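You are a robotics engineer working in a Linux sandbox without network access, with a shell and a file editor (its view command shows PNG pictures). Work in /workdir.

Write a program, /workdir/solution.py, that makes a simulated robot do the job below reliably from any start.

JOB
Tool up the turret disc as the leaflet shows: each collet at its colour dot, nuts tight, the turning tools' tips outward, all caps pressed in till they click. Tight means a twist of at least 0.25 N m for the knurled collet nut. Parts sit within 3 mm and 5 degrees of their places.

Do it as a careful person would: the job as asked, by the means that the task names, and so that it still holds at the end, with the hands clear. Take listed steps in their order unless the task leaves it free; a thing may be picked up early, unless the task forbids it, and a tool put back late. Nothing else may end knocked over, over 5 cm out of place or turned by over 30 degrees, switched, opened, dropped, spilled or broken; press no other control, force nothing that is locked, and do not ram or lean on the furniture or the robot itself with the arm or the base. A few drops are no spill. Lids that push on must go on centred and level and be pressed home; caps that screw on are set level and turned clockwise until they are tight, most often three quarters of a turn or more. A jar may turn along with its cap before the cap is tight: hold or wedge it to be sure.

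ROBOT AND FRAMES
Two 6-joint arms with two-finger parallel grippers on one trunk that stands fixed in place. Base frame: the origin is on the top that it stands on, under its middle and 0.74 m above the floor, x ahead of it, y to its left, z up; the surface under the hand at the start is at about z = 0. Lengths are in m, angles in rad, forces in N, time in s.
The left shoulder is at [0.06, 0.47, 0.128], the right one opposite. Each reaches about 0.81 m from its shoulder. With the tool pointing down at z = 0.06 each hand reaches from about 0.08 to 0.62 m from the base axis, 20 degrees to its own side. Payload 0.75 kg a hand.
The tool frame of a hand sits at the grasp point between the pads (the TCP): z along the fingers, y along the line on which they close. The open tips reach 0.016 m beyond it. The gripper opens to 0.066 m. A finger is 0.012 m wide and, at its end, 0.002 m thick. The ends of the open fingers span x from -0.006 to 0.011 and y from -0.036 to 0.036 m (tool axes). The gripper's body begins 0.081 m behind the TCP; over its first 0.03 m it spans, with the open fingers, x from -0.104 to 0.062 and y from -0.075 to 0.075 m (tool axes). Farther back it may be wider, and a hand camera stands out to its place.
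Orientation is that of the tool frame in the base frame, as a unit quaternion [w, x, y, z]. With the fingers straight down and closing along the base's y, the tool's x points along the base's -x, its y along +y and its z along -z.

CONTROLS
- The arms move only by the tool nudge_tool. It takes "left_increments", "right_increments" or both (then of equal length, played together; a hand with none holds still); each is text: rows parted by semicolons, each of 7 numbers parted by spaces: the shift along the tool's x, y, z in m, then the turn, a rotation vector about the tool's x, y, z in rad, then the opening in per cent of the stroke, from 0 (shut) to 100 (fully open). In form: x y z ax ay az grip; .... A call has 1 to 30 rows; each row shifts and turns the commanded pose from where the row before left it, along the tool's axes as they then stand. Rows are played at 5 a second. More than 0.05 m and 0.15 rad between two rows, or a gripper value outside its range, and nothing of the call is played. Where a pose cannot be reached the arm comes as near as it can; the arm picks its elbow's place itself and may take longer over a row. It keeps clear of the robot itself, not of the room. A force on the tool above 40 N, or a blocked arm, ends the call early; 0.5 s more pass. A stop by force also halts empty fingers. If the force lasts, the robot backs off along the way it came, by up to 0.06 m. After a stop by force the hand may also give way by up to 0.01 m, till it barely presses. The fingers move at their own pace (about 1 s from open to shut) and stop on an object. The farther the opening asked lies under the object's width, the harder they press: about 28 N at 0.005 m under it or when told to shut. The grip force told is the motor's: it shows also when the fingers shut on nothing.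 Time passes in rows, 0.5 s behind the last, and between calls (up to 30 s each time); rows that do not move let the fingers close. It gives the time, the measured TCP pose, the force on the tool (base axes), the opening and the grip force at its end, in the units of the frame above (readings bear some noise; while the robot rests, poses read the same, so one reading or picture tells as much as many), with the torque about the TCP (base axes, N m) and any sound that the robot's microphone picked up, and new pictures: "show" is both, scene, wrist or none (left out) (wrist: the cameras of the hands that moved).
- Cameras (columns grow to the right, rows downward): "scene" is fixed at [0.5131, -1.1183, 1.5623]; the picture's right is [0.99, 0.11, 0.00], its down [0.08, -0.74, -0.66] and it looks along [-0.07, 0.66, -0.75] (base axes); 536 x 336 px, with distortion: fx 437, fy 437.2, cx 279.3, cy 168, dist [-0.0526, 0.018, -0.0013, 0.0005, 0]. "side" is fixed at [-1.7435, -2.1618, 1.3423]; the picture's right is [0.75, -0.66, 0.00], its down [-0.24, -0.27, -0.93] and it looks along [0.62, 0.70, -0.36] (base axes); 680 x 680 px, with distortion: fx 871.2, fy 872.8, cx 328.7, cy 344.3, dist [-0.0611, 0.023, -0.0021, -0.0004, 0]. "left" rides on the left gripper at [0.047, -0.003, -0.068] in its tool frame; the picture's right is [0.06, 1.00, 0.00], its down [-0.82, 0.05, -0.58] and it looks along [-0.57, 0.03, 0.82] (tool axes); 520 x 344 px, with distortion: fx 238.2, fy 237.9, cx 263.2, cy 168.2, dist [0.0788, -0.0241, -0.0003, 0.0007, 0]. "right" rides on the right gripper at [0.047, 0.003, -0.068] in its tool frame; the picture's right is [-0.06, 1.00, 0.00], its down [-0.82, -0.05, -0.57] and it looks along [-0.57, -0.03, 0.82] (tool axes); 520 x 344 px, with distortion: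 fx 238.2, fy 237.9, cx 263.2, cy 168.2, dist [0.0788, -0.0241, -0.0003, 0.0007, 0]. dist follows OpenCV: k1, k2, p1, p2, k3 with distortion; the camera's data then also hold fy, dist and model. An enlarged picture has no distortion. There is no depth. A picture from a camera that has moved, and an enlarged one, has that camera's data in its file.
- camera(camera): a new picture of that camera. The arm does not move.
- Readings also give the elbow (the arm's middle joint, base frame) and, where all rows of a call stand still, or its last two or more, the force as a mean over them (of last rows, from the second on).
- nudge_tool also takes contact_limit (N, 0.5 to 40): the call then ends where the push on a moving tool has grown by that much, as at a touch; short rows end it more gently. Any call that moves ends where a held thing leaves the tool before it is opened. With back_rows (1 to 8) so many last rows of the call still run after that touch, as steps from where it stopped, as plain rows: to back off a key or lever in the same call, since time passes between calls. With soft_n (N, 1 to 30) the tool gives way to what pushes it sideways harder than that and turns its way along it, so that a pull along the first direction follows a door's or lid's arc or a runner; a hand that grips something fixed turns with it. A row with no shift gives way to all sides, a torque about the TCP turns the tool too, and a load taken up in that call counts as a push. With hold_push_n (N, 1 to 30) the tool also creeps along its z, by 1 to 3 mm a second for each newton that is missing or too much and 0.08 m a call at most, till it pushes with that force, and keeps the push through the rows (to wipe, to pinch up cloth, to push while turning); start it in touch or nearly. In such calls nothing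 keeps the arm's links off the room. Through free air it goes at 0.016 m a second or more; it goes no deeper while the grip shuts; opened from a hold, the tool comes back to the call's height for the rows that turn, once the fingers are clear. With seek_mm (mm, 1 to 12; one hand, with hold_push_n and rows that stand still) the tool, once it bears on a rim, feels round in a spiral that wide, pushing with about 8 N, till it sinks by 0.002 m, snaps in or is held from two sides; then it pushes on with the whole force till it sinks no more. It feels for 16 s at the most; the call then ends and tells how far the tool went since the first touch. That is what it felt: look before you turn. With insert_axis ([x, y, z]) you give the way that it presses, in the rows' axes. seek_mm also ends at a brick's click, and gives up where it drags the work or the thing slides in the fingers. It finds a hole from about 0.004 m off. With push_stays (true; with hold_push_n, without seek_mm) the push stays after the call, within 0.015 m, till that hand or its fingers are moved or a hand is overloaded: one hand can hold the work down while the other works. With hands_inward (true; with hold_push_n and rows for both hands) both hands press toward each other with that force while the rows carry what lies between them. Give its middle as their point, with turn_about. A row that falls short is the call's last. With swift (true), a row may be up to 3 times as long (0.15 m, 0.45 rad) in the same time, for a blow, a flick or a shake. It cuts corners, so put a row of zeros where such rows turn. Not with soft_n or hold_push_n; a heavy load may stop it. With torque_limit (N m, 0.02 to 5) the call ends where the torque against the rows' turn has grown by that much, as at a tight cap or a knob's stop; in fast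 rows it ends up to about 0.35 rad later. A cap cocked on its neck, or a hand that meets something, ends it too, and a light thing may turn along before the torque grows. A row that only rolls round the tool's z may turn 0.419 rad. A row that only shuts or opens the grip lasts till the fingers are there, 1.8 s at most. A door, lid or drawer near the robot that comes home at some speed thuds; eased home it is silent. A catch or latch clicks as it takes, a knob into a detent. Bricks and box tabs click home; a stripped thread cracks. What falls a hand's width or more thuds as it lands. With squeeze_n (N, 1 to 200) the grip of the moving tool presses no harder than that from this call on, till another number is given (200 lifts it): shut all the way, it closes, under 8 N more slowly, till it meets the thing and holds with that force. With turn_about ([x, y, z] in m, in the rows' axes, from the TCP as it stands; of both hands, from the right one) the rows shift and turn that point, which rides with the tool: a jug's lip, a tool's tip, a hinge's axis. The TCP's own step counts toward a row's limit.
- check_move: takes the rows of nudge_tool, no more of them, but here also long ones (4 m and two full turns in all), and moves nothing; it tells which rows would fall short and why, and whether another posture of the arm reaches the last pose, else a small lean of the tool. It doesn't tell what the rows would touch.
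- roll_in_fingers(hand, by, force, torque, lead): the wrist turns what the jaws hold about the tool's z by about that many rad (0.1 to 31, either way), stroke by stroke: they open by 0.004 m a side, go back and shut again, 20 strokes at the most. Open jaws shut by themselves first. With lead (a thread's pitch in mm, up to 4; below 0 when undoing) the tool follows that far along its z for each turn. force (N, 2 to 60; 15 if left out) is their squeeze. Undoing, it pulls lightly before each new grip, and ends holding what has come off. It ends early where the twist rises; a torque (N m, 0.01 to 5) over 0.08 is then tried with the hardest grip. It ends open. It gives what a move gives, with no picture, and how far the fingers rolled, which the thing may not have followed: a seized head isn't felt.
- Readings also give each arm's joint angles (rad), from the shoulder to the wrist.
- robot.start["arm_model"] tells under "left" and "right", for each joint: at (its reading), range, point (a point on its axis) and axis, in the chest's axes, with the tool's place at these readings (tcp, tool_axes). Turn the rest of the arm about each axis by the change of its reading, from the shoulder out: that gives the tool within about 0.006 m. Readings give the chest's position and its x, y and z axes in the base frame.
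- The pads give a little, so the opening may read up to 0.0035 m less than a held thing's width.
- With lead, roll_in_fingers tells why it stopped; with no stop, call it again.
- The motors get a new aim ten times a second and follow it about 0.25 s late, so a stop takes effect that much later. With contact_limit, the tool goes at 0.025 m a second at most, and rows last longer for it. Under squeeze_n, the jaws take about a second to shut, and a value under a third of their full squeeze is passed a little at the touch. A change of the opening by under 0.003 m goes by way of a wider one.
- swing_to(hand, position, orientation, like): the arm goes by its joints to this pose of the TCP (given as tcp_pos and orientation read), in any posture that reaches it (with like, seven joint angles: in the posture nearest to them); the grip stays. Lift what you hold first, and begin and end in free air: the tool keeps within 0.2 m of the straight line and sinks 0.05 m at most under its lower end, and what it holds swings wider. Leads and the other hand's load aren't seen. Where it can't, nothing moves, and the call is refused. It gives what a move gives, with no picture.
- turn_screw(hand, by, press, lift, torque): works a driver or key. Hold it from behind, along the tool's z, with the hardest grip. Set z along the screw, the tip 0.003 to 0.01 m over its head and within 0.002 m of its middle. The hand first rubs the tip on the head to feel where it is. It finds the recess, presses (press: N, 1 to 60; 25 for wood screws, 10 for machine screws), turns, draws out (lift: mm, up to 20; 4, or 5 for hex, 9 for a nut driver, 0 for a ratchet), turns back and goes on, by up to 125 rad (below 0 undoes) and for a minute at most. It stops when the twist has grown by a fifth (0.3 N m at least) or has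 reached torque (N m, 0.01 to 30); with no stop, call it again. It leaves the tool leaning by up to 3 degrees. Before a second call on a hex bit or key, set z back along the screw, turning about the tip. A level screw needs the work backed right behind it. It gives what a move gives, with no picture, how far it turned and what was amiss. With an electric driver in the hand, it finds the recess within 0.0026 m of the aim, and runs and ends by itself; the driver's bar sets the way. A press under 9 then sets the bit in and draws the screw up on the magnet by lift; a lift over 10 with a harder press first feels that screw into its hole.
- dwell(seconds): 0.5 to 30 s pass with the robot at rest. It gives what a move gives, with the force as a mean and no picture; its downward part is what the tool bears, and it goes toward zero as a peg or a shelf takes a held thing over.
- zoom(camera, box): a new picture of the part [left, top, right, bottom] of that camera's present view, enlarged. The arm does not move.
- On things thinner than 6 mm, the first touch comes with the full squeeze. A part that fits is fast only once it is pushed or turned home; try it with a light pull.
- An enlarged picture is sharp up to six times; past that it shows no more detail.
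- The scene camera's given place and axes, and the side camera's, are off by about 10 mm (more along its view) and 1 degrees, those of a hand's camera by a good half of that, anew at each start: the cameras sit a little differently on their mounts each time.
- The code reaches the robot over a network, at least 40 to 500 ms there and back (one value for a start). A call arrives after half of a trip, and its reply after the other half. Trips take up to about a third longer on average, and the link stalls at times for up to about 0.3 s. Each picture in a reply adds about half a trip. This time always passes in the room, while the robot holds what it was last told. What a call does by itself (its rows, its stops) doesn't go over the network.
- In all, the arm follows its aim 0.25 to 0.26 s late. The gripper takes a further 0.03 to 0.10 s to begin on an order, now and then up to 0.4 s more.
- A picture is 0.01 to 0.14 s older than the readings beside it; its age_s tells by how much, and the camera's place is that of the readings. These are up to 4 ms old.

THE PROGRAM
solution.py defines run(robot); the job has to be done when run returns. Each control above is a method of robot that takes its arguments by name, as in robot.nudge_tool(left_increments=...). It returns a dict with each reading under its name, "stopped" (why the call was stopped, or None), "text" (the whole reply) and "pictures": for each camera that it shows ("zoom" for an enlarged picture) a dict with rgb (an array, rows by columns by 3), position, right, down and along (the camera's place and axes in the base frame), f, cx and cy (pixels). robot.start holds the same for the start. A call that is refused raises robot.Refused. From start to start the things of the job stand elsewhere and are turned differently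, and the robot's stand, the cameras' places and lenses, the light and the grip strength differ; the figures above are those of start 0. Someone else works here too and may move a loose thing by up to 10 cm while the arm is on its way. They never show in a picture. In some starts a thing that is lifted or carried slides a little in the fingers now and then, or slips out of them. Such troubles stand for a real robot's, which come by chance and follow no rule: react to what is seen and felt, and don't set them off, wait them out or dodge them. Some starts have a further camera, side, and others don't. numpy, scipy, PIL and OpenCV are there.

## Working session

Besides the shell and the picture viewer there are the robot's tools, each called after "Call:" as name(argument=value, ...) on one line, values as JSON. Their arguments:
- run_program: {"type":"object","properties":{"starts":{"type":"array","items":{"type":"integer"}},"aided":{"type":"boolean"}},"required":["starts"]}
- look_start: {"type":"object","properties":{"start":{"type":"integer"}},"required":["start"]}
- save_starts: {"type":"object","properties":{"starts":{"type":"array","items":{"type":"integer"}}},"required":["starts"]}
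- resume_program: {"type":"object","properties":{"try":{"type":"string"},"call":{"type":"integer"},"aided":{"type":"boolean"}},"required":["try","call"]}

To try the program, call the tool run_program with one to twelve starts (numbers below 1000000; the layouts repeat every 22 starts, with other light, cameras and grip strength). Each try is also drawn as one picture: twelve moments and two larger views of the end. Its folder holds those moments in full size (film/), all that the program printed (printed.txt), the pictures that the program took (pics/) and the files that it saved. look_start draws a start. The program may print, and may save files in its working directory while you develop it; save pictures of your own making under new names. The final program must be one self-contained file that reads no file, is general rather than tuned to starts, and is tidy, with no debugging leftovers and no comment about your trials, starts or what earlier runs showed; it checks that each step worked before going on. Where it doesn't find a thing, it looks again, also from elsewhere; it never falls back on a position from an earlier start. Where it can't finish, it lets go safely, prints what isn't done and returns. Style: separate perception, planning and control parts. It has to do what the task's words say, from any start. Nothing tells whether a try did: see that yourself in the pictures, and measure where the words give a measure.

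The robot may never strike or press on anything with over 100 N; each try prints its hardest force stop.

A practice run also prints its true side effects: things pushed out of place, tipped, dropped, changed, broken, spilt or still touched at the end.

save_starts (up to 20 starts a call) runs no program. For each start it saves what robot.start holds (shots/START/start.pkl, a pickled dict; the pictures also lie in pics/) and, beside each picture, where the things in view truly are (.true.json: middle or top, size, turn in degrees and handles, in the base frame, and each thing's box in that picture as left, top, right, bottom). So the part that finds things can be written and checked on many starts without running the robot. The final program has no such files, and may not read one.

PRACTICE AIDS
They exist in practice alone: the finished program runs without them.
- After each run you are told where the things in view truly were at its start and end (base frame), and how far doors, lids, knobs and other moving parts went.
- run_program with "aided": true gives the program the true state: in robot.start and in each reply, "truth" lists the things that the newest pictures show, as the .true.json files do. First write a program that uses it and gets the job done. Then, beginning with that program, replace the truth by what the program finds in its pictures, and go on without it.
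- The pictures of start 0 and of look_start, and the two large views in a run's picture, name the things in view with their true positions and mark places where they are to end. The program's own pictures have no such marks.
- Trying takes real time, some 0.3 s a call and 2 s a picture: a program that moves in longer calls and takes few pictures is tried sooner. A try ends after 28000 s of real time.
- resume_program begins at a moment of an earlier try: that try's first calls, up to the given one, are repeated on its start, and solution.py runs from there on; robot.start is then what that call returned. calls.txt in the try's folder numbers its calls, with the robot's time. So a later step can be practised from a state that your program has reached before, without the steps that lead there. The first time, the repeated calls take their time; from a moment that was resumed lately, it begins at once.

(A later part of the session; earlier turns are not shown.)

View /workdir/runs/020_start111/film.png

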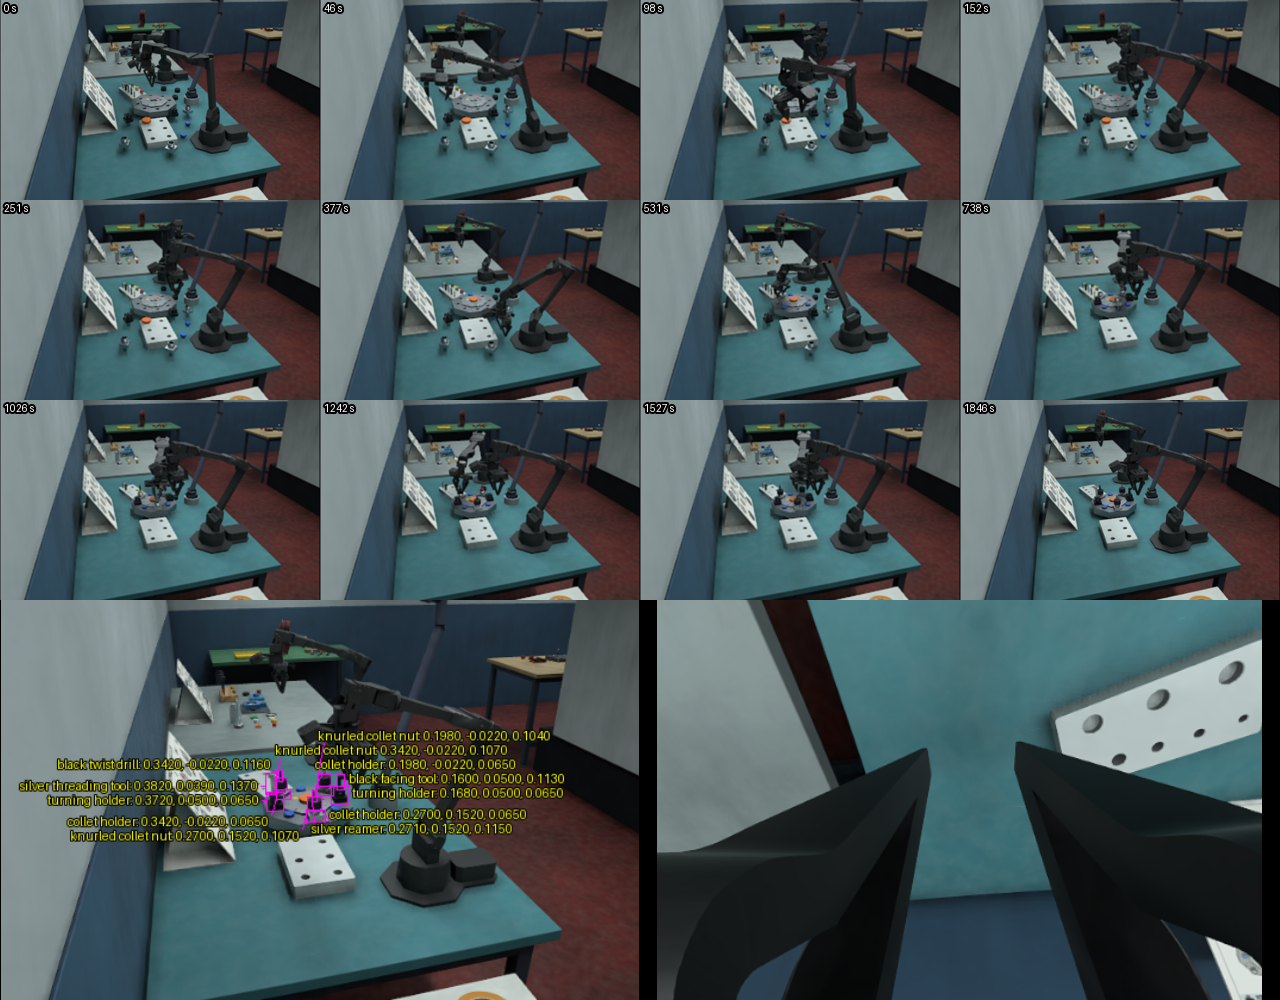

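```bash
cd /workdir; cat > tmp/pr.sh <<'E'
#!/bin/bash
sed -e 's/  */ /g; s/\[ /[/g; s/ \]/]/g; s/the \(left\|right\) tool went since the first touch/went/; s/stopped in row [0-9]* (\(left\|right\) hand): //; s/; the commanded pose is now.*//; s/it sank and bears again, or is held from two sides/SANK/' /workdir/runs/$1/printed.txt | cut -c1-${W:-200}
E
chmod +x tmp/pr.sh; tmp/pr.sh 020_start111 | grep " press "; echo; tmp/pr.sh 020_start112 | grep -v "grabbed\| pre \| seat \| held \|nudge_tool went" | head -90
```

```text
[135] press [1.1 -0.4 11.8 0.1 0.2 -0.1] -> [1.5 0.7 -0.3 1.1 -3.3 1.9] [2.2 -3.3 3.1] 18s t since the first touch: [-0.0006, 0.0019, -0.0082] / heard: snap / SANK; 
[162] press [-0.4 0.7 15.9 0.1 -0.7 0.1] -> [2.2 -0. 0.4 0.5 -4.2 0.1] [-0.6 2.4 -1.2] 9s t since the first touch: [-0.0011, 0.0003, -0.0126] / heard: snap / SANK; 
[216] press [0.7 0.4 14.4 -0.4 0.1 -0.] -> [0.3 -0. 0.7 -0.3 0.6 0.2] [4.8 -4.8 6.4] 4s since the first touch: [-0.0005, -0.0005, -0.0028] / heard: snap / SANK; 
[240] press [0.2 -0.8 16.6 0.1 0.2 0.] -> [0.7 -0.3 -0.5 -0.9 -2.6 -0.2] [0.6 -1.7 1.9] 8s t since the first touch: [-0.0009, 0.0034, -0.0135] / heard: snap / SANK; 
[271] press [-0.7 -0.3 30.4 0.1 0.8 0.1] -> [3.3 0.1 -1. -0.3 -1.1 0.2] [3.1 -4.8 2.7] 6s left tool went since the first touch: [0.0009, -0.0009, -0.0291] / SANK; 
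[298] press [-0. -0.1 34.2 -0.3 0.2 0.4] -> [-0.2 -0.5 0.4 -0.1 0.7 0.9] [0.5 -4.5 3.8] 11s left tool went since the first touch: [-0.0013, 0.0037, -0.0325] / SANK; 
[327] press [0.8 0. 32.2 -0. 0.6 0.5] -> [5.9 0.2 24.7 0.7 -0.3 0.2] [2.6 -4. 5.9] 7s e left tool went since the first touch: [-0.001, -0.0035, -0.007] / SANK; 
[355] press [0.2 -0.5 36.3 0.4 -0. -0.1] -> [1. -0.1 0.5 -0.1 -0.8 0.2] [7.3 -8.1 5.5] 7s left tool went since the first touch: [-0.0013, 0.0029, -0.0322] / SANK; 
[380] press [0.2 0. 34.8 0.2 -0. -0.2] -> [0.9 -0.2 0.2 -0.1 0.3 -0.3] [-0.2 -2.3 -0.7] 8s went: [0.0, -0.0002, -0.0038] / SANK; 
[408] press [-0.5 0.2 25. -0.1 0. 0.6] -> [2.7 0. -1.3 -0.6 -0.4 0.1] [2.8 0.4 10.9] 19s went: [-0.0006, 0.0021, -0.0034]
[436] press [0.4 -0. 27.6 -0.3 0. 0.2] -> [2. 0.6 -1.7 0.4 -2.8 0.6] [9.9 16.6 10.6] 19s went: [-0.0005, -0.0008, -0.0032]
[463] press [-0.5 0.6 27. 0.1 0.2 0.] -> [-4.1 0.2 -0.3 0.2 2.6 -1.4] [2.3 3.2 8.2] 19s went: [-0.0007, 0.0007, -0.0022]
[489] press [-0.4 0.4 34.6 0.1 0.5 0.3] -> [2.4 -0.2 -6.7 -0.3 0.1 -0.3] [0.7 -4.2 4.9] 20s went: [-0.0003, 0.001, -0.0017]
[519] press [-1. 0. 35.2 0. 0.3 -0.] -> [0. 0.8 -6.9 -0.1 -3.2 0.5] [-4.3 -5. 3.9] 20s went: [-0.0031, -0.0033, -0.0012]
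[548] press [0.6 -0.3 37.1 0.1 -0.1 0.2] -> [1.3 -0.7 -6.4 -0.2 -2.4 0.1] [-0.5 0.8 5.8] 21s went: [-0.0004, -0.0022, -0.0018]
[582] press [0.8 0.9 68.6 -0.1 -0.4 0.2] -> [5. 2.3 10.3 0.1 -1.3 0.2] [-0.4 0.9 4.1] 12s left tool went since the first touch: [0.0007, -0.0014, -0.0015] / SANK; 
[629] press [0.3 0.1 67.2 -0.1 0.3 0.3] -> [-0.9 -0.6 5.3 0.3 -1.1 1.] [-1.1 0.8 1.3] 20s went: [0.0006, -0.0038, -0.0063]
[673] press [0. 0.1 69.9 -0. 0.4 -0.2] -> [4.6 -0.4 8.8 -0.6 -1.9 0.2] [-0.1 -2.4 5.3] 14s went: [-0.0005, 0.0006, -0.0025]
[716] press [-1.6 0.4 27.8 0.4 -0.2 -0.2] -> [3.3 0.9 18.5 -1.8 0.7 -0.9] [4.5 5.3 5.4] 18s went: [-0.0048, -0.0023, -0.0092]
[767] press [3.8 -5.2 28.4 -0.2 0.5 -0.8] -> [4.6 -10.7 23.9 0.3 -1.3 -1.1] [-3.1 -12.8 8.1] 15s went: [-0.0014, -0.0078, -0.0011]

[320] missing [] 833.5 disc [365.1 153.3 59.6] -179.66901028021994
[320] pick orange cap [441.2 336.8 47.1] up 1.0 l p0 h13 w52 c0.0 o66
[336] insert the orange cap in the middle l p0 h12 w52 c1.3 o66
[346] press [0.1 0.6 14. -0.5 0.2 -0.3] -> [1.2 0.2 -0. 0.3 -0.7 -0.1] [3.6 -4.1 6.1] 6s nt since the first touch: [-0.003, 0.0016, -0.0082] / heard: snap / SANK; 
[347] now [0.3 -0.1 1.7 -0. -0.5 -0.1]
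[352] pick blue cap [224.4 311.8 11.4] up 1.0 l p0 h16 w32 c0.0 o48
[361] set down [220. 760. 0.] up 1.0 l p0 h13 w32 c0.0 o48
[372] pick blue cap [218.7 760.1 12.] up 1.0 l p0 h16 w32 c0.0 o48
[381] insert the blue cap at station 3 l p0 h15 w32 c1.3 o48
[392] press [-0.2 -0.6 12.7 -0.4 0.4 -0.] -> [8.7 -0.1 0.2 1.2 -1.9 -0.2] [-7.6 8.8 -4.2] 7s left tool went since the first touch: [-0.0005, -0.0068, -0.0118] / SANK; 
[393] now [8.8 -0.3 0.5 1.2 -1.8 -0.2]
[398] pick blue cap [277.6 579.1 12.3] up 1.0 l p0 h16 w32 c0.0 o48
[412] insert the blue cap at station 6 l p0 h16 w32 c1.1 o48
[422] press [0.8 -0.3 17.5 0. -0.2 0.1] -> [0.7 0.4 -1.8 -0.1 0.2 0.] [5.7 -3.2 6.2] 5s left tool went since the first touch: [0.0003, -0.0013, -0.0045] / SANK; 
[423] now [0.5 0.5 0.4 -0.1 0.5 0.]
[424] nudge_tool heard: snap
[428] pick blue cap [218.4 236.2 16.8] up -0.0 l p-110 h7 w18 c0.3 o34
[434] nudge_tool stops so far: 1, the hardest at 40 N / the force on the tool passed its limit at 40 N (the readings are from after the stop)
the blue cap at station 8: something keeps the left hand from the blue cap
[435] nudge_tool stops so far: 2, the hardest at 52 N / the force on the tool passed its limit at 52 N (the readings are from after the stop)
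[454] pick blue cap [218.1 236. 17.5] up -0.0 l p-110 h7 w18 c0.2 o34
[462] nudge_tool stops so far: 3, the hardest at 52 N / the force on the tool passed its limit at 45 N (the readings are from after the stop)
the blue cap at station 8: something keeps the left hand from the blue cap
[463] nudge_tool stops so far: 4, the hardest at 52 N / the force on the tool passed its limit at 52 N (the readings are from after the stop)
[482] pick blue cap [217.9 236.2 17.7] up -0.0 l p-100 h8 w18 c0.9 o26
[490] nudge_tool stops so far: 5, the hardest at 52 N / the force on the tool passed its limit at 46 N (the readings are from after the stop)
the blue cap at station 8: something keeps the left hand from the blue cap
[491] nudge_tool stops so far: 6, the hardest at 52 N / the force on the tool passed its limit at 52 N (the readings are from after the stop)
[510] pick blue cap [190.5 242.1 17.1] up -0.0 l p100 h20 w32 c0.4 o48
[521] set down [289.2 754.7 7.9] up 0.5 l p99 h21 w32 c0.3 o48
[531] pick blue cap [278.7 759.6 13.4] up 0.5 l p9 h16 w32 c0.9 o48
[542] set down [220. 760. 0.] up 1.0 l p10 h15 w32 c0.0 o48
[553] pick blue cap [219.3 758.8 12.] up 1.0 l p0 h16 w32 c0.0 o48
[565] insert the blue cap at station 8 l p0 h17 w32 c0.6 o48
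[574] press [0.5 -0.8 13.5 -0.2 0.5 -0.1] -> [1.8 0.5 -2.9 0.3 -1.6 0.6] [-2.1 2.2 -0.2] 9s 07, -0.0154] / heard: snap / stops so far: 6, the hardest at 52 N / SANK; 
[575] now [-0.3 0.4 -1.5 0.3 2.1 0.6]
[576] nudge_tool heard: snap / stops so far: 6, the hardest at 52 N
[579] pick collet holder [571.3 537.8 34.3] up 1.0 l p-9 h37 w46 c0.0 o62
the collet holder at station 4: the collet holder does not come up
[591] insert the collet holder at station 4 l p-10 h36 w46 c0.8 o62
[601] press [0.5 -0.3 34.1 -0. 0. 0.1] -> [3.1 0.2 -0.6 0.1 -2.2 0.3] [1.4 -2.1 1.4] 6s ouch: [0.0002, 0.0, -0.03] / stops so far: 6, the hardest at 52 N / SANK; 
[602] now [-0.8 0.1 0.5 0.2 1.8 -0.1]
[607] pick collet holder [546.6 375.7 34.9] up 1.0 l p0 h37 w46 c0.0 o62
the collet holder at station 2: the collet holder does not come up
[620] insert the collet holder at station 2 l p0 h36 w46 c0.4 o62
[631] press [-0. -2.2 32.7 -0.9 0. 0.1] -> [0.5 -0.6 -1.3 -1.6 0.8 -0.3] [-1.8 2.5 -1.7] 9s [-0.0017, 0.0007, -0.0317] / stops so far: 6, the hardest at 52 N / SANK; 
[632] now [4.8 -0.1 -0.7 -1.3 -4.3 -0.6]
[638] pick collet holder [207.2 188.6 37.7] up 1.0 l p0 h37 w46 c0.0 o62
[652] insert the collet holder at station 7 l p0 h38 w46 c0.1 o62
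[660] press [-0.3 0.1 34.7 -0.3 0.1 -0.2] -> [3.3 1.6 26.8 0.1 -1. -0.9] [-13.1 4.1 9.4] 18s went: [-0.003, 0.0011, -0.0018] / stops so far: 6, the hardest at 52 N
[661] now [4.2 1.5 27.6 -0.1 -1.4 -1.2]
[666] pick turning holder [107.4 250.8 37.8] up 1.0 l p0 h37 w46 c0.0 o62
[675] insert the turning holder at station 5 l p0 h36 w46 c0.4 o62
[683] press [-0.1 -0.5 35.9 0.2 0.1 -0.] -> [9.5 -0.3 21.2 -1.9 -2.1 -0.7] [1.1 -1.1 1.6] 16s [0.0046, 0.0051, -0.0089] / stops so far: 6, the hardest at 52 N / SANK; 
[684] now [15.1 -1. 21.9 -1.8 -8.1 -0.5]
[689] pick turning holder [240.8 437.1 22.1] up 0.0 l p-59 h40 w46 c0.2 o62
[703] insert the turning holder at station 1 l p-59 h39 w46 c3.3 o62
[710] press [0.5 0.2 33.9 0.3 -0.1 0.1] -> [2.2 -0.7 0.4 -0.3 -1.3 0.3] [-0.5 -0.9 -0.7] 5s [0.0001, 0.0009, -0.0304] / stops so far: 6, the hardest at 52 N / SANK; 
[711] now [-0.4 -0.7 0.2 -0. -1.1 0.4]
[716] pick red collet [410.6 -120.2 42.1] up -0.0 l p50 h29 w24 c0.8 o41
the red collet at station 2: the red collet is not where it was seen
[962] pick red collet [409.7 -115. 38.4] up 1.0 r p-25 h28 w24 c0.1 o41
[976] insert the red collet at station 2 r p-25 h28 w24 c1.6 o41
[985] press [0.5 0.6 28.2 -0.3 -0.4 0.1] -> [4. 0.2 -0.6 0.2 -2.7 2.3] [0.8 11.3 11.4] 20s went: [0.001, 0.0007, -0.0015] / stops so far: 6, the hardest at 52 N
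[986] now [2.8 0.1 0.2 0.7 -2. 2.1]
[992] pick yellow collet [433. -186.3 37.7] up 1.0 r p39 h28 w24 c0.5 o41
[1007] insert the yellow collet at station 4 r p40 h28 w24 c3.1 o41
[1017] press [-0.4 0.4 24.6 0.1 -0.3 -0.4] -> [-0.1 -0.9 0.2 -0.2 3.2 -0.3] [7. 5.8 13.1] 20s went: [-0.0019, -0.0014, -0.0014] / stops so far: 6, the hardest at 52 N
[1018] now [-0.7 -0.6 1.1 -0.2 3.8 -0.3]
[1022] pick green collet [457. -257.5 38.6] up 1.0 r p-9 h21 w24 c0.0 o41
[1038] set down [60. 100. 0.] up 1.0 r p-9 h23 w24 c0.1 o41
[1049] pick green collet [60.5 101.1 17.5] up 1.0 l p0 h27 w24 c0.0 o41
[1061] insert the green collet at station 7 l p0 h25 w24 c1.2 o41
[1069] press [-0.3 0.5 27. -0. -0.2 -0.] -> [0.1 0.1 -25.8 0.4 -1.2 -0.3] [-0.3 0. 3.8] 15s [-0.0009, 0.0034, -0.0087] / stops so far: 6, the hardest at 52 N / SANK; 
[1070] now [0.8 -0. -25.4 0.5 -3.1 -0.3]
[1076] pick spot drill [465.1 -74.9 61.9] up 1.0 r p-29 h46 w8 c0.2 o24
the spot drill at station 2: the fingers shut to 0 mm on the spot drill
[1130] pick spot drill [464.8 -67.4 37.6] up 1.0 r p-29 h46 w8 c0.2 o24
the spot drill at station 2: the fingers shut to 4 mm on the spot drill
[1383] pick spot drill [465. -67.1 37.5] up 1.0 r p-29 h46 w8 c0.2 o24
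the spot drill at station 2: the spot drill is not where it was seen
[1628] pick spot drill [465.5 -67.4 37.4] up 1.0 r p-29 h46 w8 c0.2 o24
the spot drill at station 2: the spot drill is not where it was seen
[1869] pick spot drill [465.2 -67.2 37.8] up 1.0 r p-29 h46 w8 c0.2 o24
the spot drill at station 2: the fingers shut to 4 mm on the spot drill
[2126] pick spot drill [465.3 -67.2 37.5] up 1.0 r p-29 h46 w8 c0.2 o24
the spot drill at station 2: the fingers shut to 3 mm on the spot drill
[2387] pick spot drill [465. -67.4 37.9] up 1.0 r p-29 h46 w8 c0.2 o24
the spot drill at station 2: the spot drill is not where it was seen
[2626] pick spot drill [465. -68.2 37.7] up 1.0 r p-29 h46 w8 c0.2 o24
```

```bash
cd /workdir; wc -l src/*.py tmp/devlog.py tmp/e6.py; cat tmp/mk.sh; cat src/a_geometry.py src/d_catalogue.py
```

```text
   277 src/a_geometry.py
   113 src/b_kinematics.py
   194 src/c_view.py
   220 src/d_catalogue.py
    45 src/e_fitting.py
    55 src/f_calibration.py
    78 src/g_world.py
   182 src/h_search.py
    53 src/i_survey.py
    39 src/j_tracking.py
    93 src/k_clearance.py
   203 src/l_grasps.py
    69 src/m_lookout.py
   178 src/n_routes.py
   192 src/p_arm.py
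   129 src/q_scout.py
    91 src/r_handling.py
    40 src/s_fitter.py
    72 src/t_job.py
    84 tmp/devlog.py
    31 tmp/e6.py
  2438 total
#!/bin/bash
# usage: mk.sh [extra.py]  -> solution.py = src/*.py (+ extra)
cd /workdir; python - "$@" <<'P'
import glob,sys
parts=[open(f).read().strip('\n') for f in sorted(glob.glob('src/*.py'))+sys.argv[1:]]
open('solution.py','w').write('\n\n\n'.join(parts)+'\n')
P
python -m py_compile solution.py && wc -l solution.py
import copy
import itertools
import math
from collections import Counter
from functools import cached_property, lru_cache
from typing import NamedTuple

import cv2
import numpy as np
from scipy.spatial import ConvexHull
from scipy.spatial.transform import Rotation

MM = 0.001
DEG = math.pi / 180
X_AXIS, Y_AXIS, UP = np.eye(3)
POINTING_DOWN = np.diag([-1.0, 1, -1, 1])


# =============================================================================
# Geometry
# =============================================================================

def unit(v):
    v = np.asarray(v, float)
    return v / np.maximum(np.linalg.norm(v, axis=-1, keepdims=True), 1e-12)


def rot(vector):
    """Rotation matrix of a rotation vector."""
    return cv2.Rodrigues(np.asarray(vector, float))[0]


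def rotvec(matrix):
    return Rotation.from_matrix(matrix).as_rotvec()


def pose(position=(0, 0, 0), axes=np.eye(3)):
    frame = np.eye(4)
    frame[:3, :3] = axes
    frame[:3, 3] = position
    return frame


def shift(x=0.0, y=0.0, z=0.0):
    return pose((x, y, z))


def turn(axis, angle):
    return pose(axes=rot(np.asarray(axis, float) * angle))


def twist(values):
    """Pose from a shift and a rotation vector."""
    return pose(values[:3], rot(values[3:6]))


def untwist(frame):
    return np.concatenate([frame[:3, 3], rotvec(frame[:3, :3])])


def inverse(frame):
    return pose(-frame[:3, :3].T @ frame[:3, 3], frame[:3, :3].T)


def adjoint(frame):
    """Takes a small twist given in the frame to the same motion given in its parent."""
    axes = frame[:3, :3]
    return np.block([[axes, np.cross(frame[:3, 3], axes, axisb=0, axisc=0)], [np.zeros((3, 3)), axes]])


def apply(frame, points):
    return np.asarray(points) @ frame[:3, :3].T + frame[:3, 3]


def angle_between(a, b):
    return math.acos(np.clip(unit(a) @ unit(b), -1, 1))


def wrap(angle, period=2 * math.pi):
    return (angle + period / 2) % period - period / 2


def ramp(value, start, end):
    """0 up to start, then growing with the square to 1 at end."""
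    return np.maximum((value - start) / (end - start), 0) ** 2


def blend(a, b, share):
    """The pose that lies a share of the way along the straight line from a to b."""
    return a @ twist(untwist(inverse(a) @ b) * share)


def swing(a, b):
    """Smallest rotation that takes direction a to direction b."""
    axis = np.cross(unit(a), unit(b))
    if np.linalg.norm(axis) < 1e-9:
        axis = np.cross(a, X_AXIS if abs(unit(a)[0]) < 0.9 else Y_AXIS)
    return rot(unit(axis) * angle_between(a, b))


def heading(frame):
    return math.atan2(frame[1, 0], frame[0, 0])


def rectangle(half_x, half_y, corner=0.0):
    """Anticlockwise outline, with its corners cut off if asked."""
    x, y, c = half_x, half_y, corner
    if not corner:
        return np.array([(x, y), (-x, y), (-x, -y), (x, -y)])
    return np.array([(x, y - c), (x - c, y), (c - x, y), (-x, y - c),
                     (-x, c - y), (c - x, -y), (x - c, -y), (x, c - y)])


def regular(sides, apothem):
    angles = (np.arange(sides) + 0.5) * 2 * math.pi / sides
    return np.column_stack([np.cos(angles), np.sin(angles)]) * apothem / math.cos(math.pi / sides)


class Solid:
    """A convex piece of a body: its faces' planes, and points along its edges."""

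    def __init__(self, corners, colour, spacing):
        hull = ConvexHull(corners)
        planes = np.unique(np.round(hull.equations, 6), axis=0)
        self.normals, self.offsets = planes[:, :3], -planes[:, 3]
        self.corners = corners[hull.vertices]
        self.colour = colour
        skin = [self.corners]
        for face, (ends, beside) in enumerate(zip(hull.simplices, hull.neighbors)):
            for k, other in enumerate(beside):
                if other > face and hull.equations[face, :3] @ hull.equations[other, :3] < 0.999:
                    a, b = corners[np.delete(ends, k)]
                    skin.append(np.linspace(a, b, int(np.linalg.norm(b - a) / spacing) + 2)[1:-1])
        self.skin = np.vstack(skin)


class Shape:
    """A body as convex solids plus points along the edges that a camera can see.

    The builders take millimetres; everything stored is in metres.
    """

    def __init__(self, spacing=2.0):
        self.spacing = spacing
        self.edges = np.zeros((0, 13))   # point, tangent, the two faces' normals, weight
        self.cones = []                  # round faces, whose outline depends on the view
        self.solids = []
        self.colour = "steel"

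    def in_colour(self, colour):
        """Set the colour of the solids that are added next."""
        self.colour = colour
        return self

    def _add(self, points, tangents, normal_a, normal_b, weight):
        columns = np.broadcast_arrays(points * MM, tangents, normal_a, normal_b)
        rows = np.hstack(columns + (np.full((len(points), 1), weight),))
        self.edges = np.vstack([self.edges, rows])

    def line(self, start, end, normal_a, normal_b, weight=1.0):
        start, end = np.asarray(start, float), np.asarray(end, float)
        count = max(1, round(np.linalg.norm(end - start) / self.spacing))
        steps = (np.arange(count)[:, None] + 0.5) / count
        self._add(start + steps * (end - start), unit(end - start), unit(normal_a), unit(normal_b), weight)
        return self

    def outline(self, corners, z, weight=1.0):
        """A polygon drawn on, or cut into, an upward face."""
        for a, b in zip(corners, np.roll(corners, -1, axis=0)):
            self.line((*a, z), (*b, z), UP, UP, weight)
        return self

    def circle(self, radius, z, centre=(0, 0), faces=((0, 1), (0, 1)), weight=1.0):
        """A ring edge; faces gives the (radial, axial) normals on its two sides."""
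        count = max(16, round(2 * math.pi * radius / self.spacing))
        angles = np.arange(count) * 2 * math.pi / count
        radial = np.column_stack([np.cos(angles), np.sin(angles), np.zeros(count)])
        normals = [unit(radial * out + UP * up) for out, up in faces]
        self._add(radial * radius + (*centre, z), np.cross(UP, radial), *normals, weight)
        return self

    def solid(self, corners):
        self.solids.append(Solid(np.asarray(corners, float) * MM, self.colour, 1.5 * self.spacing * MM))
        return self

    def box(self, xs, ys, zs):
        return self.solid(list(itertools.product(xs, ys, zs)))

    def prism(self, corners, bottom, top, weight=1.0, foot=1.0):
        corners = np.asarray(corners, float)
        following = np.roll(corners, -1, axis=0)
        sides = unit(np.cross(np.pad(following - corners, ((0, 0), (0, 1))), UP))
        for i, (a, b) in enumerate(zip(corners, following)):
            self.line((*a, top), (*b, top), UP, sides[i], weight)
            if foot:
                self.line((*a, bottom), (*b, bottom), -UP, sides[i], weight * foot)
            self.line((*a, bottom), (*a, top), sides[i - 1], sides[i], weight)
        return self.solid([(*c, z) for c in corners for z in (bottom, top)])

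    def lathe(self, profile, centre=(0, 0), weight=1.0):
        """A convex turned body; profile lists (radius, z) from the bottom up."""
        profile = np.asarray(profile, float)
        steps = np.diff(profile, axis=0)
        normals = np.vstack([(0, -1), unit(steps[:, ::-1] * (1, -1)), (0, 1)])
        for i, (radius, z) in enumerate(profile):
            self.circle(radius, z, centre, normals[i:i + 2], weight)
        for a, b, normal in zip(profile, profile[1:], normals[1:]):
            count = round(np.linalg.norm(b - a) / self.spacing)
            if count:
                along = a + (np.arange(count)[:, None] + 0.5) / count * (b - a)
                self.cones.append((along * MM, normal, np.array([*centre, 0]) * MM, weight))
        ring = regular(16, 0.99)
        return self.solid([(*(c * radius + centre), z) for radius, z in profile for c in ring])

    @cached_property
    def corners(self):
        return np.vstack([solid.corners for solid in self.solids])

    @cached_property
    def skin(self):
        return np.vstack([solid.skin for solid in self.solids])

    @cached_property
    def bounds(self):
        return np.array([self.corners.min(axis=0), self.corners.max(axis=0)])

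    @cached_property
    def middle(self):
        return self.bounds.mean(axis=0)

    @cached_property
    def radius(self):
        return np.linalg.norm(self.corners - self.middle, axis=1).max()

    def hides(self, points, eye, margin=0.0):
        """Whether the body, grown by margin, lies between the eye and each point."""
        rays = eye - points
        lengths = np.linalg.norm(rays, axis=1)
        rays = rays / lengths[:, None]
        hidden = np.zeros(len(points), bool)
        for solid in self.solids:
            slope = solid.normals @ rays.T
            slope[np.abs(slope) < 1e-9] = 1e-9
            reach = (solid.offsets[:, None] + margin - solid.normals @ points.T) / slope
            enter = np.where(slope < 0, reach, 0).max(axis=0, initial=0)
            leave = np.where(slope > 0, reach, lengths).min(axis=0)
            leave = np.minimum(leave, lengths)
            hidden |= leave - enter > 1.5 * MM
        return hidden

    @cached_property
    def planes(self):
        """All solids' planes, padded to the same number for each."""
        most = max(len(solid.offsets) for solid in self.solids)
        return np.array([np.resize(np.column_stack([solid.normals, solid.offsets]), (most, 4)) for solid in self.solids])

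    def distance_to(self, points):
        """About how far each point is from the body; negative inside."""
        return (self.planes[..., :3] @ points.T - self.planes[..., 3:]).max(axis=1).min(axis=0)

    def seen_from(self, eye):
        """Points, tangents and weights of the edges that are visible from the eye."""
        sight = unit(eye - self.edges[:, :3])
        facing = np.maximum((sight * self.edges[:, 6:9]).sum(1), (sight * self.edges[:, 9:12]).sum(1))
        rows = [self.edges[facing > 0.03][:, [0, 1, 2, 3, 4, 5, 12]]]
        for along, (out, up), centre, weight in self.cones:
            x, y, z = eye - centre
            radius, height = along[0]
            cosine = (out * radius - up * (z - height)) / (out * math.hypot(x, y) + 1e-12)
            if abs(cosine) < 1:
                for angle in math.atan2(y, x) + np.array([1, -1]) * math.acos(cosine):
                    radial = np.array([math.cos(angle), math.sin(angle), 0])
                    points = centre + along[:, :1] * radial + along[:, 1:] * UP
                    rows.append(np.hstack([points, np.tile([*(out * UP - up * radial), weight], (len(points), 1))]))
        rows = np.vstack(rows)
        rows = rows[~self.hides(rows[:, :3], eye)]
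        return rows[:, :3], rows[:, 3:6], rows[:, 6]
# =============================================================================
# The job's things (sizes in millimetres, each part from its foot up)
# =============================================================================

HUB_HEIGHT = 8.5
DISC_LEVEL = 59.8
COLLET_STATIONS = {"red": 2, "yellow": 4, "green": 7}


def station(number, radius=101.7, height=0.0):
    """A station's place on the disc's face, with x pointing outward."""
    return turn(UP, (number - 1) * 45 * DEG) @ shift(radius * MM, 0, height * MM)


def dot(colour):
    return station(COLLET_STATIONS[colour], 46, HUB_HEIGHT)


def disc_shape():
    shape = Shape(4.0).in_colour("grey").prism(regular(8, 133.2), -40, 0, foot=0)
    shape.prism(regular(8, 78), 0, HUB_HEIGHT, foot=0).circle(21, HUB_HEIGHT)
    shape.spacing = 2.5
    for number in range(1, 9):
        shape.circle(10.2, 0, station(number)[:2, 3] / MM)
    for colour in COLLET_STATIONS:
        shape.circle(8.6, HUB_HEIGHT, dot(colour)[:2, 3] / MM, weight=2)
    return shape


def plate_shape():
    shape = Shape(4.0).in_colour("white").prism(rectangle(78.6, 118.9), -36.5, 0, foot=0.3)
    for centre in itertools.product((-42.1, 42.1), (-82.2, 0, 82.2)):
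        shape.circle(10.5, 0, centre)
    return shape


def leaflet_shape():
    shape, face = Shape(8.0).in_colour("white"), (-260, 0, 143)
    corners = np.array([(0, -210, 0), (0, 210, 0), (143, 210, 260), (143, -210, 260)])
    for a, b in zip(corners, np.roll(corners, -1, axis=0)):
        shape.line(a, b, face, face)
    return shape.solid([*corners, (195, -210, 0), (195, 210, 0)])


def mast_shape():
    shape = Shape(6.0).in_colour("grey").lathe([(52, 0), (52, 45)]).in_colour("black").lathe([(45, 45), (34, 115)])
    return shape.solid([(x + back, y, z) for back, z, size in ((0, 100, 22), (-190, 700, 60)) for x, y in regular(8, size)])


def arm_base_shape():
    shape = Shape(5.0).in_colour("black").prism(regular(8, 100), 0, 8).lathe([(66, 8), (63, 80)])
    return shape.lathe([(52, 80), (45, 150)]).box((-185, -60), (-55, 55), (0, 62))


PAD_X = 3.0 * MM
TIP_Z = 16.0 * MM


@lru_cache(maxsize=None)
def finger_shape(gap):
    """Both fingers in the tool's frame; the edges are those that the camera sees of open ones."""
    shape = Shape(2.0).in_colour("black")
    tip = [(8.1, 0, 16), (8.1, 1.7, 16), (-1.7, 0, 16), (-1.7, 1.7, 16)]
    middle = [(18.9, 3, -29), (18.9, 15.2, -29), (-9.5, 0, -29), (-9.5, 14, -29)]
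    root = [(26, 4, -68), (26, 21, -68), (-16, 0, -68), (-16, 21, -68)]
    for side in (1, -1):
        a, b, c = ((np.array(ring) + (0, gap / 2, 0)) * (1, side, 1) for ring in (tip, middle, root))
        shape.line(a[1], b[1], -UP, -UP).line(a[2], b[2], -UP, -UP)
        shape.line(a[0], a[2], -UP, -UP, 4).line(a[0], a[1], -UP, -UP, 4)
        shape.solid([*a, *b]).solid([*b, *c])
    return shape


@lru_cache(maxsize=None)
def hand_shape(gap):
    """The whole hand, its body a little larger than it is."""
    shape = Shape(5.0).box((-26, 33), (-79, 79), (-109, -66)).box((20, 66), (-22, 22), (-100, -61))
    shape.box((-119, -50), (-31, 31), (-146, -84)).box((-60, 39), (-39, 39), (-235, -95))
    shape.solids += finger_shape(gap).solids
    return shape


def cap_shape(colour, stem, neck, head, top, bevel):
    shape = Shape(2.0).in_colour(colour).lathe([(stem, 0), (stem, neck)])
    return shape.lathe([(head, neck), (head, top - bevel), (head - bevel, top)])


def holder_shape(colour):
    shape = Shape(2.5).lathe([(9, 0), (9, 32)], weight=0.5)
    return shape.in_colour(colour).prism(rectangle(23, 23, 2.8), 32, 50)


def collet_shape(colour, mouth):
    shape = Shape(1.5).lathe([(9.8, 0), (12.4, 23.8)], weight=0.5)
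    return shape.in_colour(colour).lathe([(12.4, 23.8), (12.4, 34), (11.4, 35)]).circle(mouth, 35)


def drill_shape(colour, radius, length, point):
    shape = Shape(2.0).in_colour(colour).lathe([(radius, 0), (radius, length - point)])
    return shape.solid([(x, y, length - point) for x, y in regular(8, radius * 0.9)] + [(0, 0, length)])


def nut_shape():
    shape = Shape(2.0).in_colour("black").lathe([(20.4, 0), (20.4, 26)])
    return shape.circle(8.4, 26).circle(16, 0, faces=((0, -1), (0, -1)))


def turning_tool_shape(colour, insert):
    shape = Shape(1.5).in_colour(colour).prism(rectangle(5.9, 5.9), 0, 54)
    shape.prism(rectangle(9.8, 5.9) + (3.9, 0), 54, 65.5)
    return shape.in_colour("gold").prism(insert, 65.5, 70)


class Band(NamedTuple):
    """A stretch of a part's axis that the fingers can take: round, or flat on `sides` sides."""
    bottom: float
    top: float
    width: float
    sides: int = 0
    cost: float = 0.0


class Kind:
    """A sort of thing.

    symmetry is how often it looks the same in a turn about its axis (0: always).
    rests lists the (tilt, spin) in degrees at which it can lie on a level surface.
    """

    def __init__(self, name, shape, colour, symmetry, rests=((0, 0),), bands=(), level=None):
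        self.name, self.shape, self.colour, self.symmetry, self.bands = name, shape, colour, symmetry, bands
        self.rests = []
        for tilt, spin in rests:
            tipped = turn(Y_AXIS, tilt * DEG) @ turn(UP, spin * DEG)
            x, y, _ = apply(tipped, shape.middle)
            height = -apply(tipped, shape.corners)[:, 2].min() if level is None else level
            self.rests.append(shift(-x, -y, height) @ tipped)
        self.level = self.rests[0][2, 3]
        self.stands = np.ptp(shape.corners[shape.corners[:, 2] < MM, 0]) > 15 * MM

    def twins(self, frame, round_count=24):
        """The poses that look the same as the given one."""
        count = self.symmetry or round_count
        return np.array([frame @ turn(UP, 2 * math.pi * k / count) for k in range(count)])

    def headings(self, rest, step):
        """The turns about the vertical that give different looks to a resting pose."""
        upright = abs(rest[2, 2]) > 0.99
        if upright and not self.symmetry:
            return [0.0]
        return np.arange(0, 2 * math.pi / (self.symmetry if upright else 1) - 1e-6, step)


def tilts(*angles):
    return [(angle, 0) for angle in angles]


DISC = Kind("disc", disc_shape(), "grey", 1, level=DISC_LEVEL * MM)
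PLATE = Kind("plate", plate_shape(), "white", 2)
RACK = Kind("rack", Shape(3.0).in_colour("white").prism(rectangle(60.1, 117.9), -29, 0, foot=0.3), "white", 2)
LEAFLET = Kind("leaflet", leaflet_shape(), "white", 1)
MAST = Kind("mast", mast_shape(), "black", 1)
ARM_BASE = Kind("arm base", arm_base_shape(), "black", 1)

BLUE_CAP = Kind("blue cap", cap_shape("blue", 9, 13.5, 16, 24, 1.5), "blue", 0,
                tilts(0, 62.6, 90, 180), [Band(13.5, 22.5, 32), Band(0, 13.5, 18, cost=1)])
ORANGE_CAP = Kind("orange cap", cap_shape("orange", 19.9, 10.4, 26, 22.8, 2), "orange", 0,
                  tilts(0, 60, 90, 180), [Band(10.4, 21, 52), Band(0, 10.4, 39.8, cost=1)])
FLANGE, SHANK = Band(32, 50, 46, 4), Band(0, 32, 18, cost=3)
COLLET_HOLDER = Kind("collet holder", holder_shape("steel").lathe([(15.3, 50), (15.3, 74)]).circle(12.6, 74), "steel", 4,
                     tilts(0, 66.4, 90, 108, 180), [FLANGE, Band(50, 73, 30.6, cost=1.5), SHANK])
TURNING_HOLDER = Kind("turning holder", holder_shape("black").prism(rectangle(16, 16), 50, 74).outline(rectangle(7.2, 7.2), 74),
                      "black", 4, tilts(0, 66.4, 90, 106, 180), [FLANGE, Band(50, 74, 32, 4), SHANK])
COLLETS = {colour: Kind(colour + " collet", collet_shape(colour, mouth), colour, 0, tilts(0, 86, 180),
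                        [Band(22, 34, 24.8), Band(0, 20, 22.5, cost=2)])
           for colour, mouth in (("red", 5.1), ("yellow", 6.1), ("green", 7.1))}
SPOT_DRILL = Kind("spot drill", drill_shape("gold", 4, 66, 4), "gold", 0, tilts(0, 90), [Band(0, 62, 8)])
TWIST_DRILL = Kind("twist drill", drill_shape("black", 5, 76, 3), "black", 0, tilts(0, 90), [Band(0, 73, 10)])
REAMER = Kind("reamer", drill_shape("steel", 6, 74, 1), "steel", 0, tilts(0, 90), [Band(0, 73, 12)])
NUT = Kind("nut", nut_shape(), "black", 0, tilts(0, 90, 180), [Band(0, 25, 41.5)])
TOOL_RESTS = [(0, 0), (90, 90), (90, -90), (90, 180), (76, 0)]
TOOL_BANDS = [Band(0, 65, 11.8, 4)]
FACING_TOOL = Kind("facing tool", turning_tool_shape("black", [(23, 0), (11, 6), (-1, 0), (11, -6)]), "black", 1,
                   TOOL_RESTS, TOOL_BANDS)
THREADING_TOOL = Kind("threading tool", turning_tool_shape("steel", [(22, 0), (7, 6), (7, -6)]), "steel", 1,
                      TOOL_RESTS, TOOL_BANDS)

# The rack has one row of holes for the collets and one for the tools: where a thing's foot is in each.
RACK_SLOTS = {kind: [shift(-33 * MM, y * MM, -9 * MM) for y in (-75, 0, 75)] for kind in COLLETS.values()}
RACK_SLOTS.update({kind: [shift(32.5 * MM, y * MM, -25 * MM) for y in (-96, -48, 0, 48, 96)]
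                   for kind in (SPOT_DRILL, TWIST_DRILL, REAMER, FACING_TOOL, THREADING_TOOL)})


class Step(NamedTuple):
    """One part's fitting: its station (0: the middle), its foot's height there, and how far it is let in."""
    kind: Kind
    number: int
    height: float
    entry: float
    push: float
    seat: Kind = DISC

    @property
    def place(self):
        return station(self.number, height=self.height) if self.number else shift(z=self.height * MM)

    def __str__(self):
        return f"the {self.kind.name} " + (f"at station {self.number}" if self.number else "in the middle")


DRILLS = {"green": REAMER, "yellow": TWIST_DRILL, "red": SPOT_DRILL}
STEPS = ([Step(ORANGE_CAP, 0, -1.9, 10.4, 25)]
         + [Step(BLUE_CAP, number, -13.5, 13.5, 25) for number in (3, 6, 8)]
         + [Step(COLLET_HOLDER, number, -32, 32, 12) for number in (4, 2, 7)]
         + [Step(TURNING_HOLDER, number, -32, 32, 12) for number in (5, 1)]
         + [Step(COLLETS[colour], COLLET_STATIONS[colour], 18.2, 24, 10, COLLET_HOLDER) for colour in COLLETS]
         + [Step(DRILLS[colour], COLLET_STATIONS[colour], 23, 30, 6, COLLETS[colour]) for colour in COLLETS]
         + [Step(NUT, number, 31.5, 66, 6, COLLET_HOLDER) for number in (7, 4, 2)]
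         + [Step(FACING_TOOL, 1, 18, 24, 8, TURNING_HOLDER), Step(THREADING_TOOL, 5, 18, 24, 8, TURNING_HOLDER)])
PARTS = [step.kind for step in STEPS]
```

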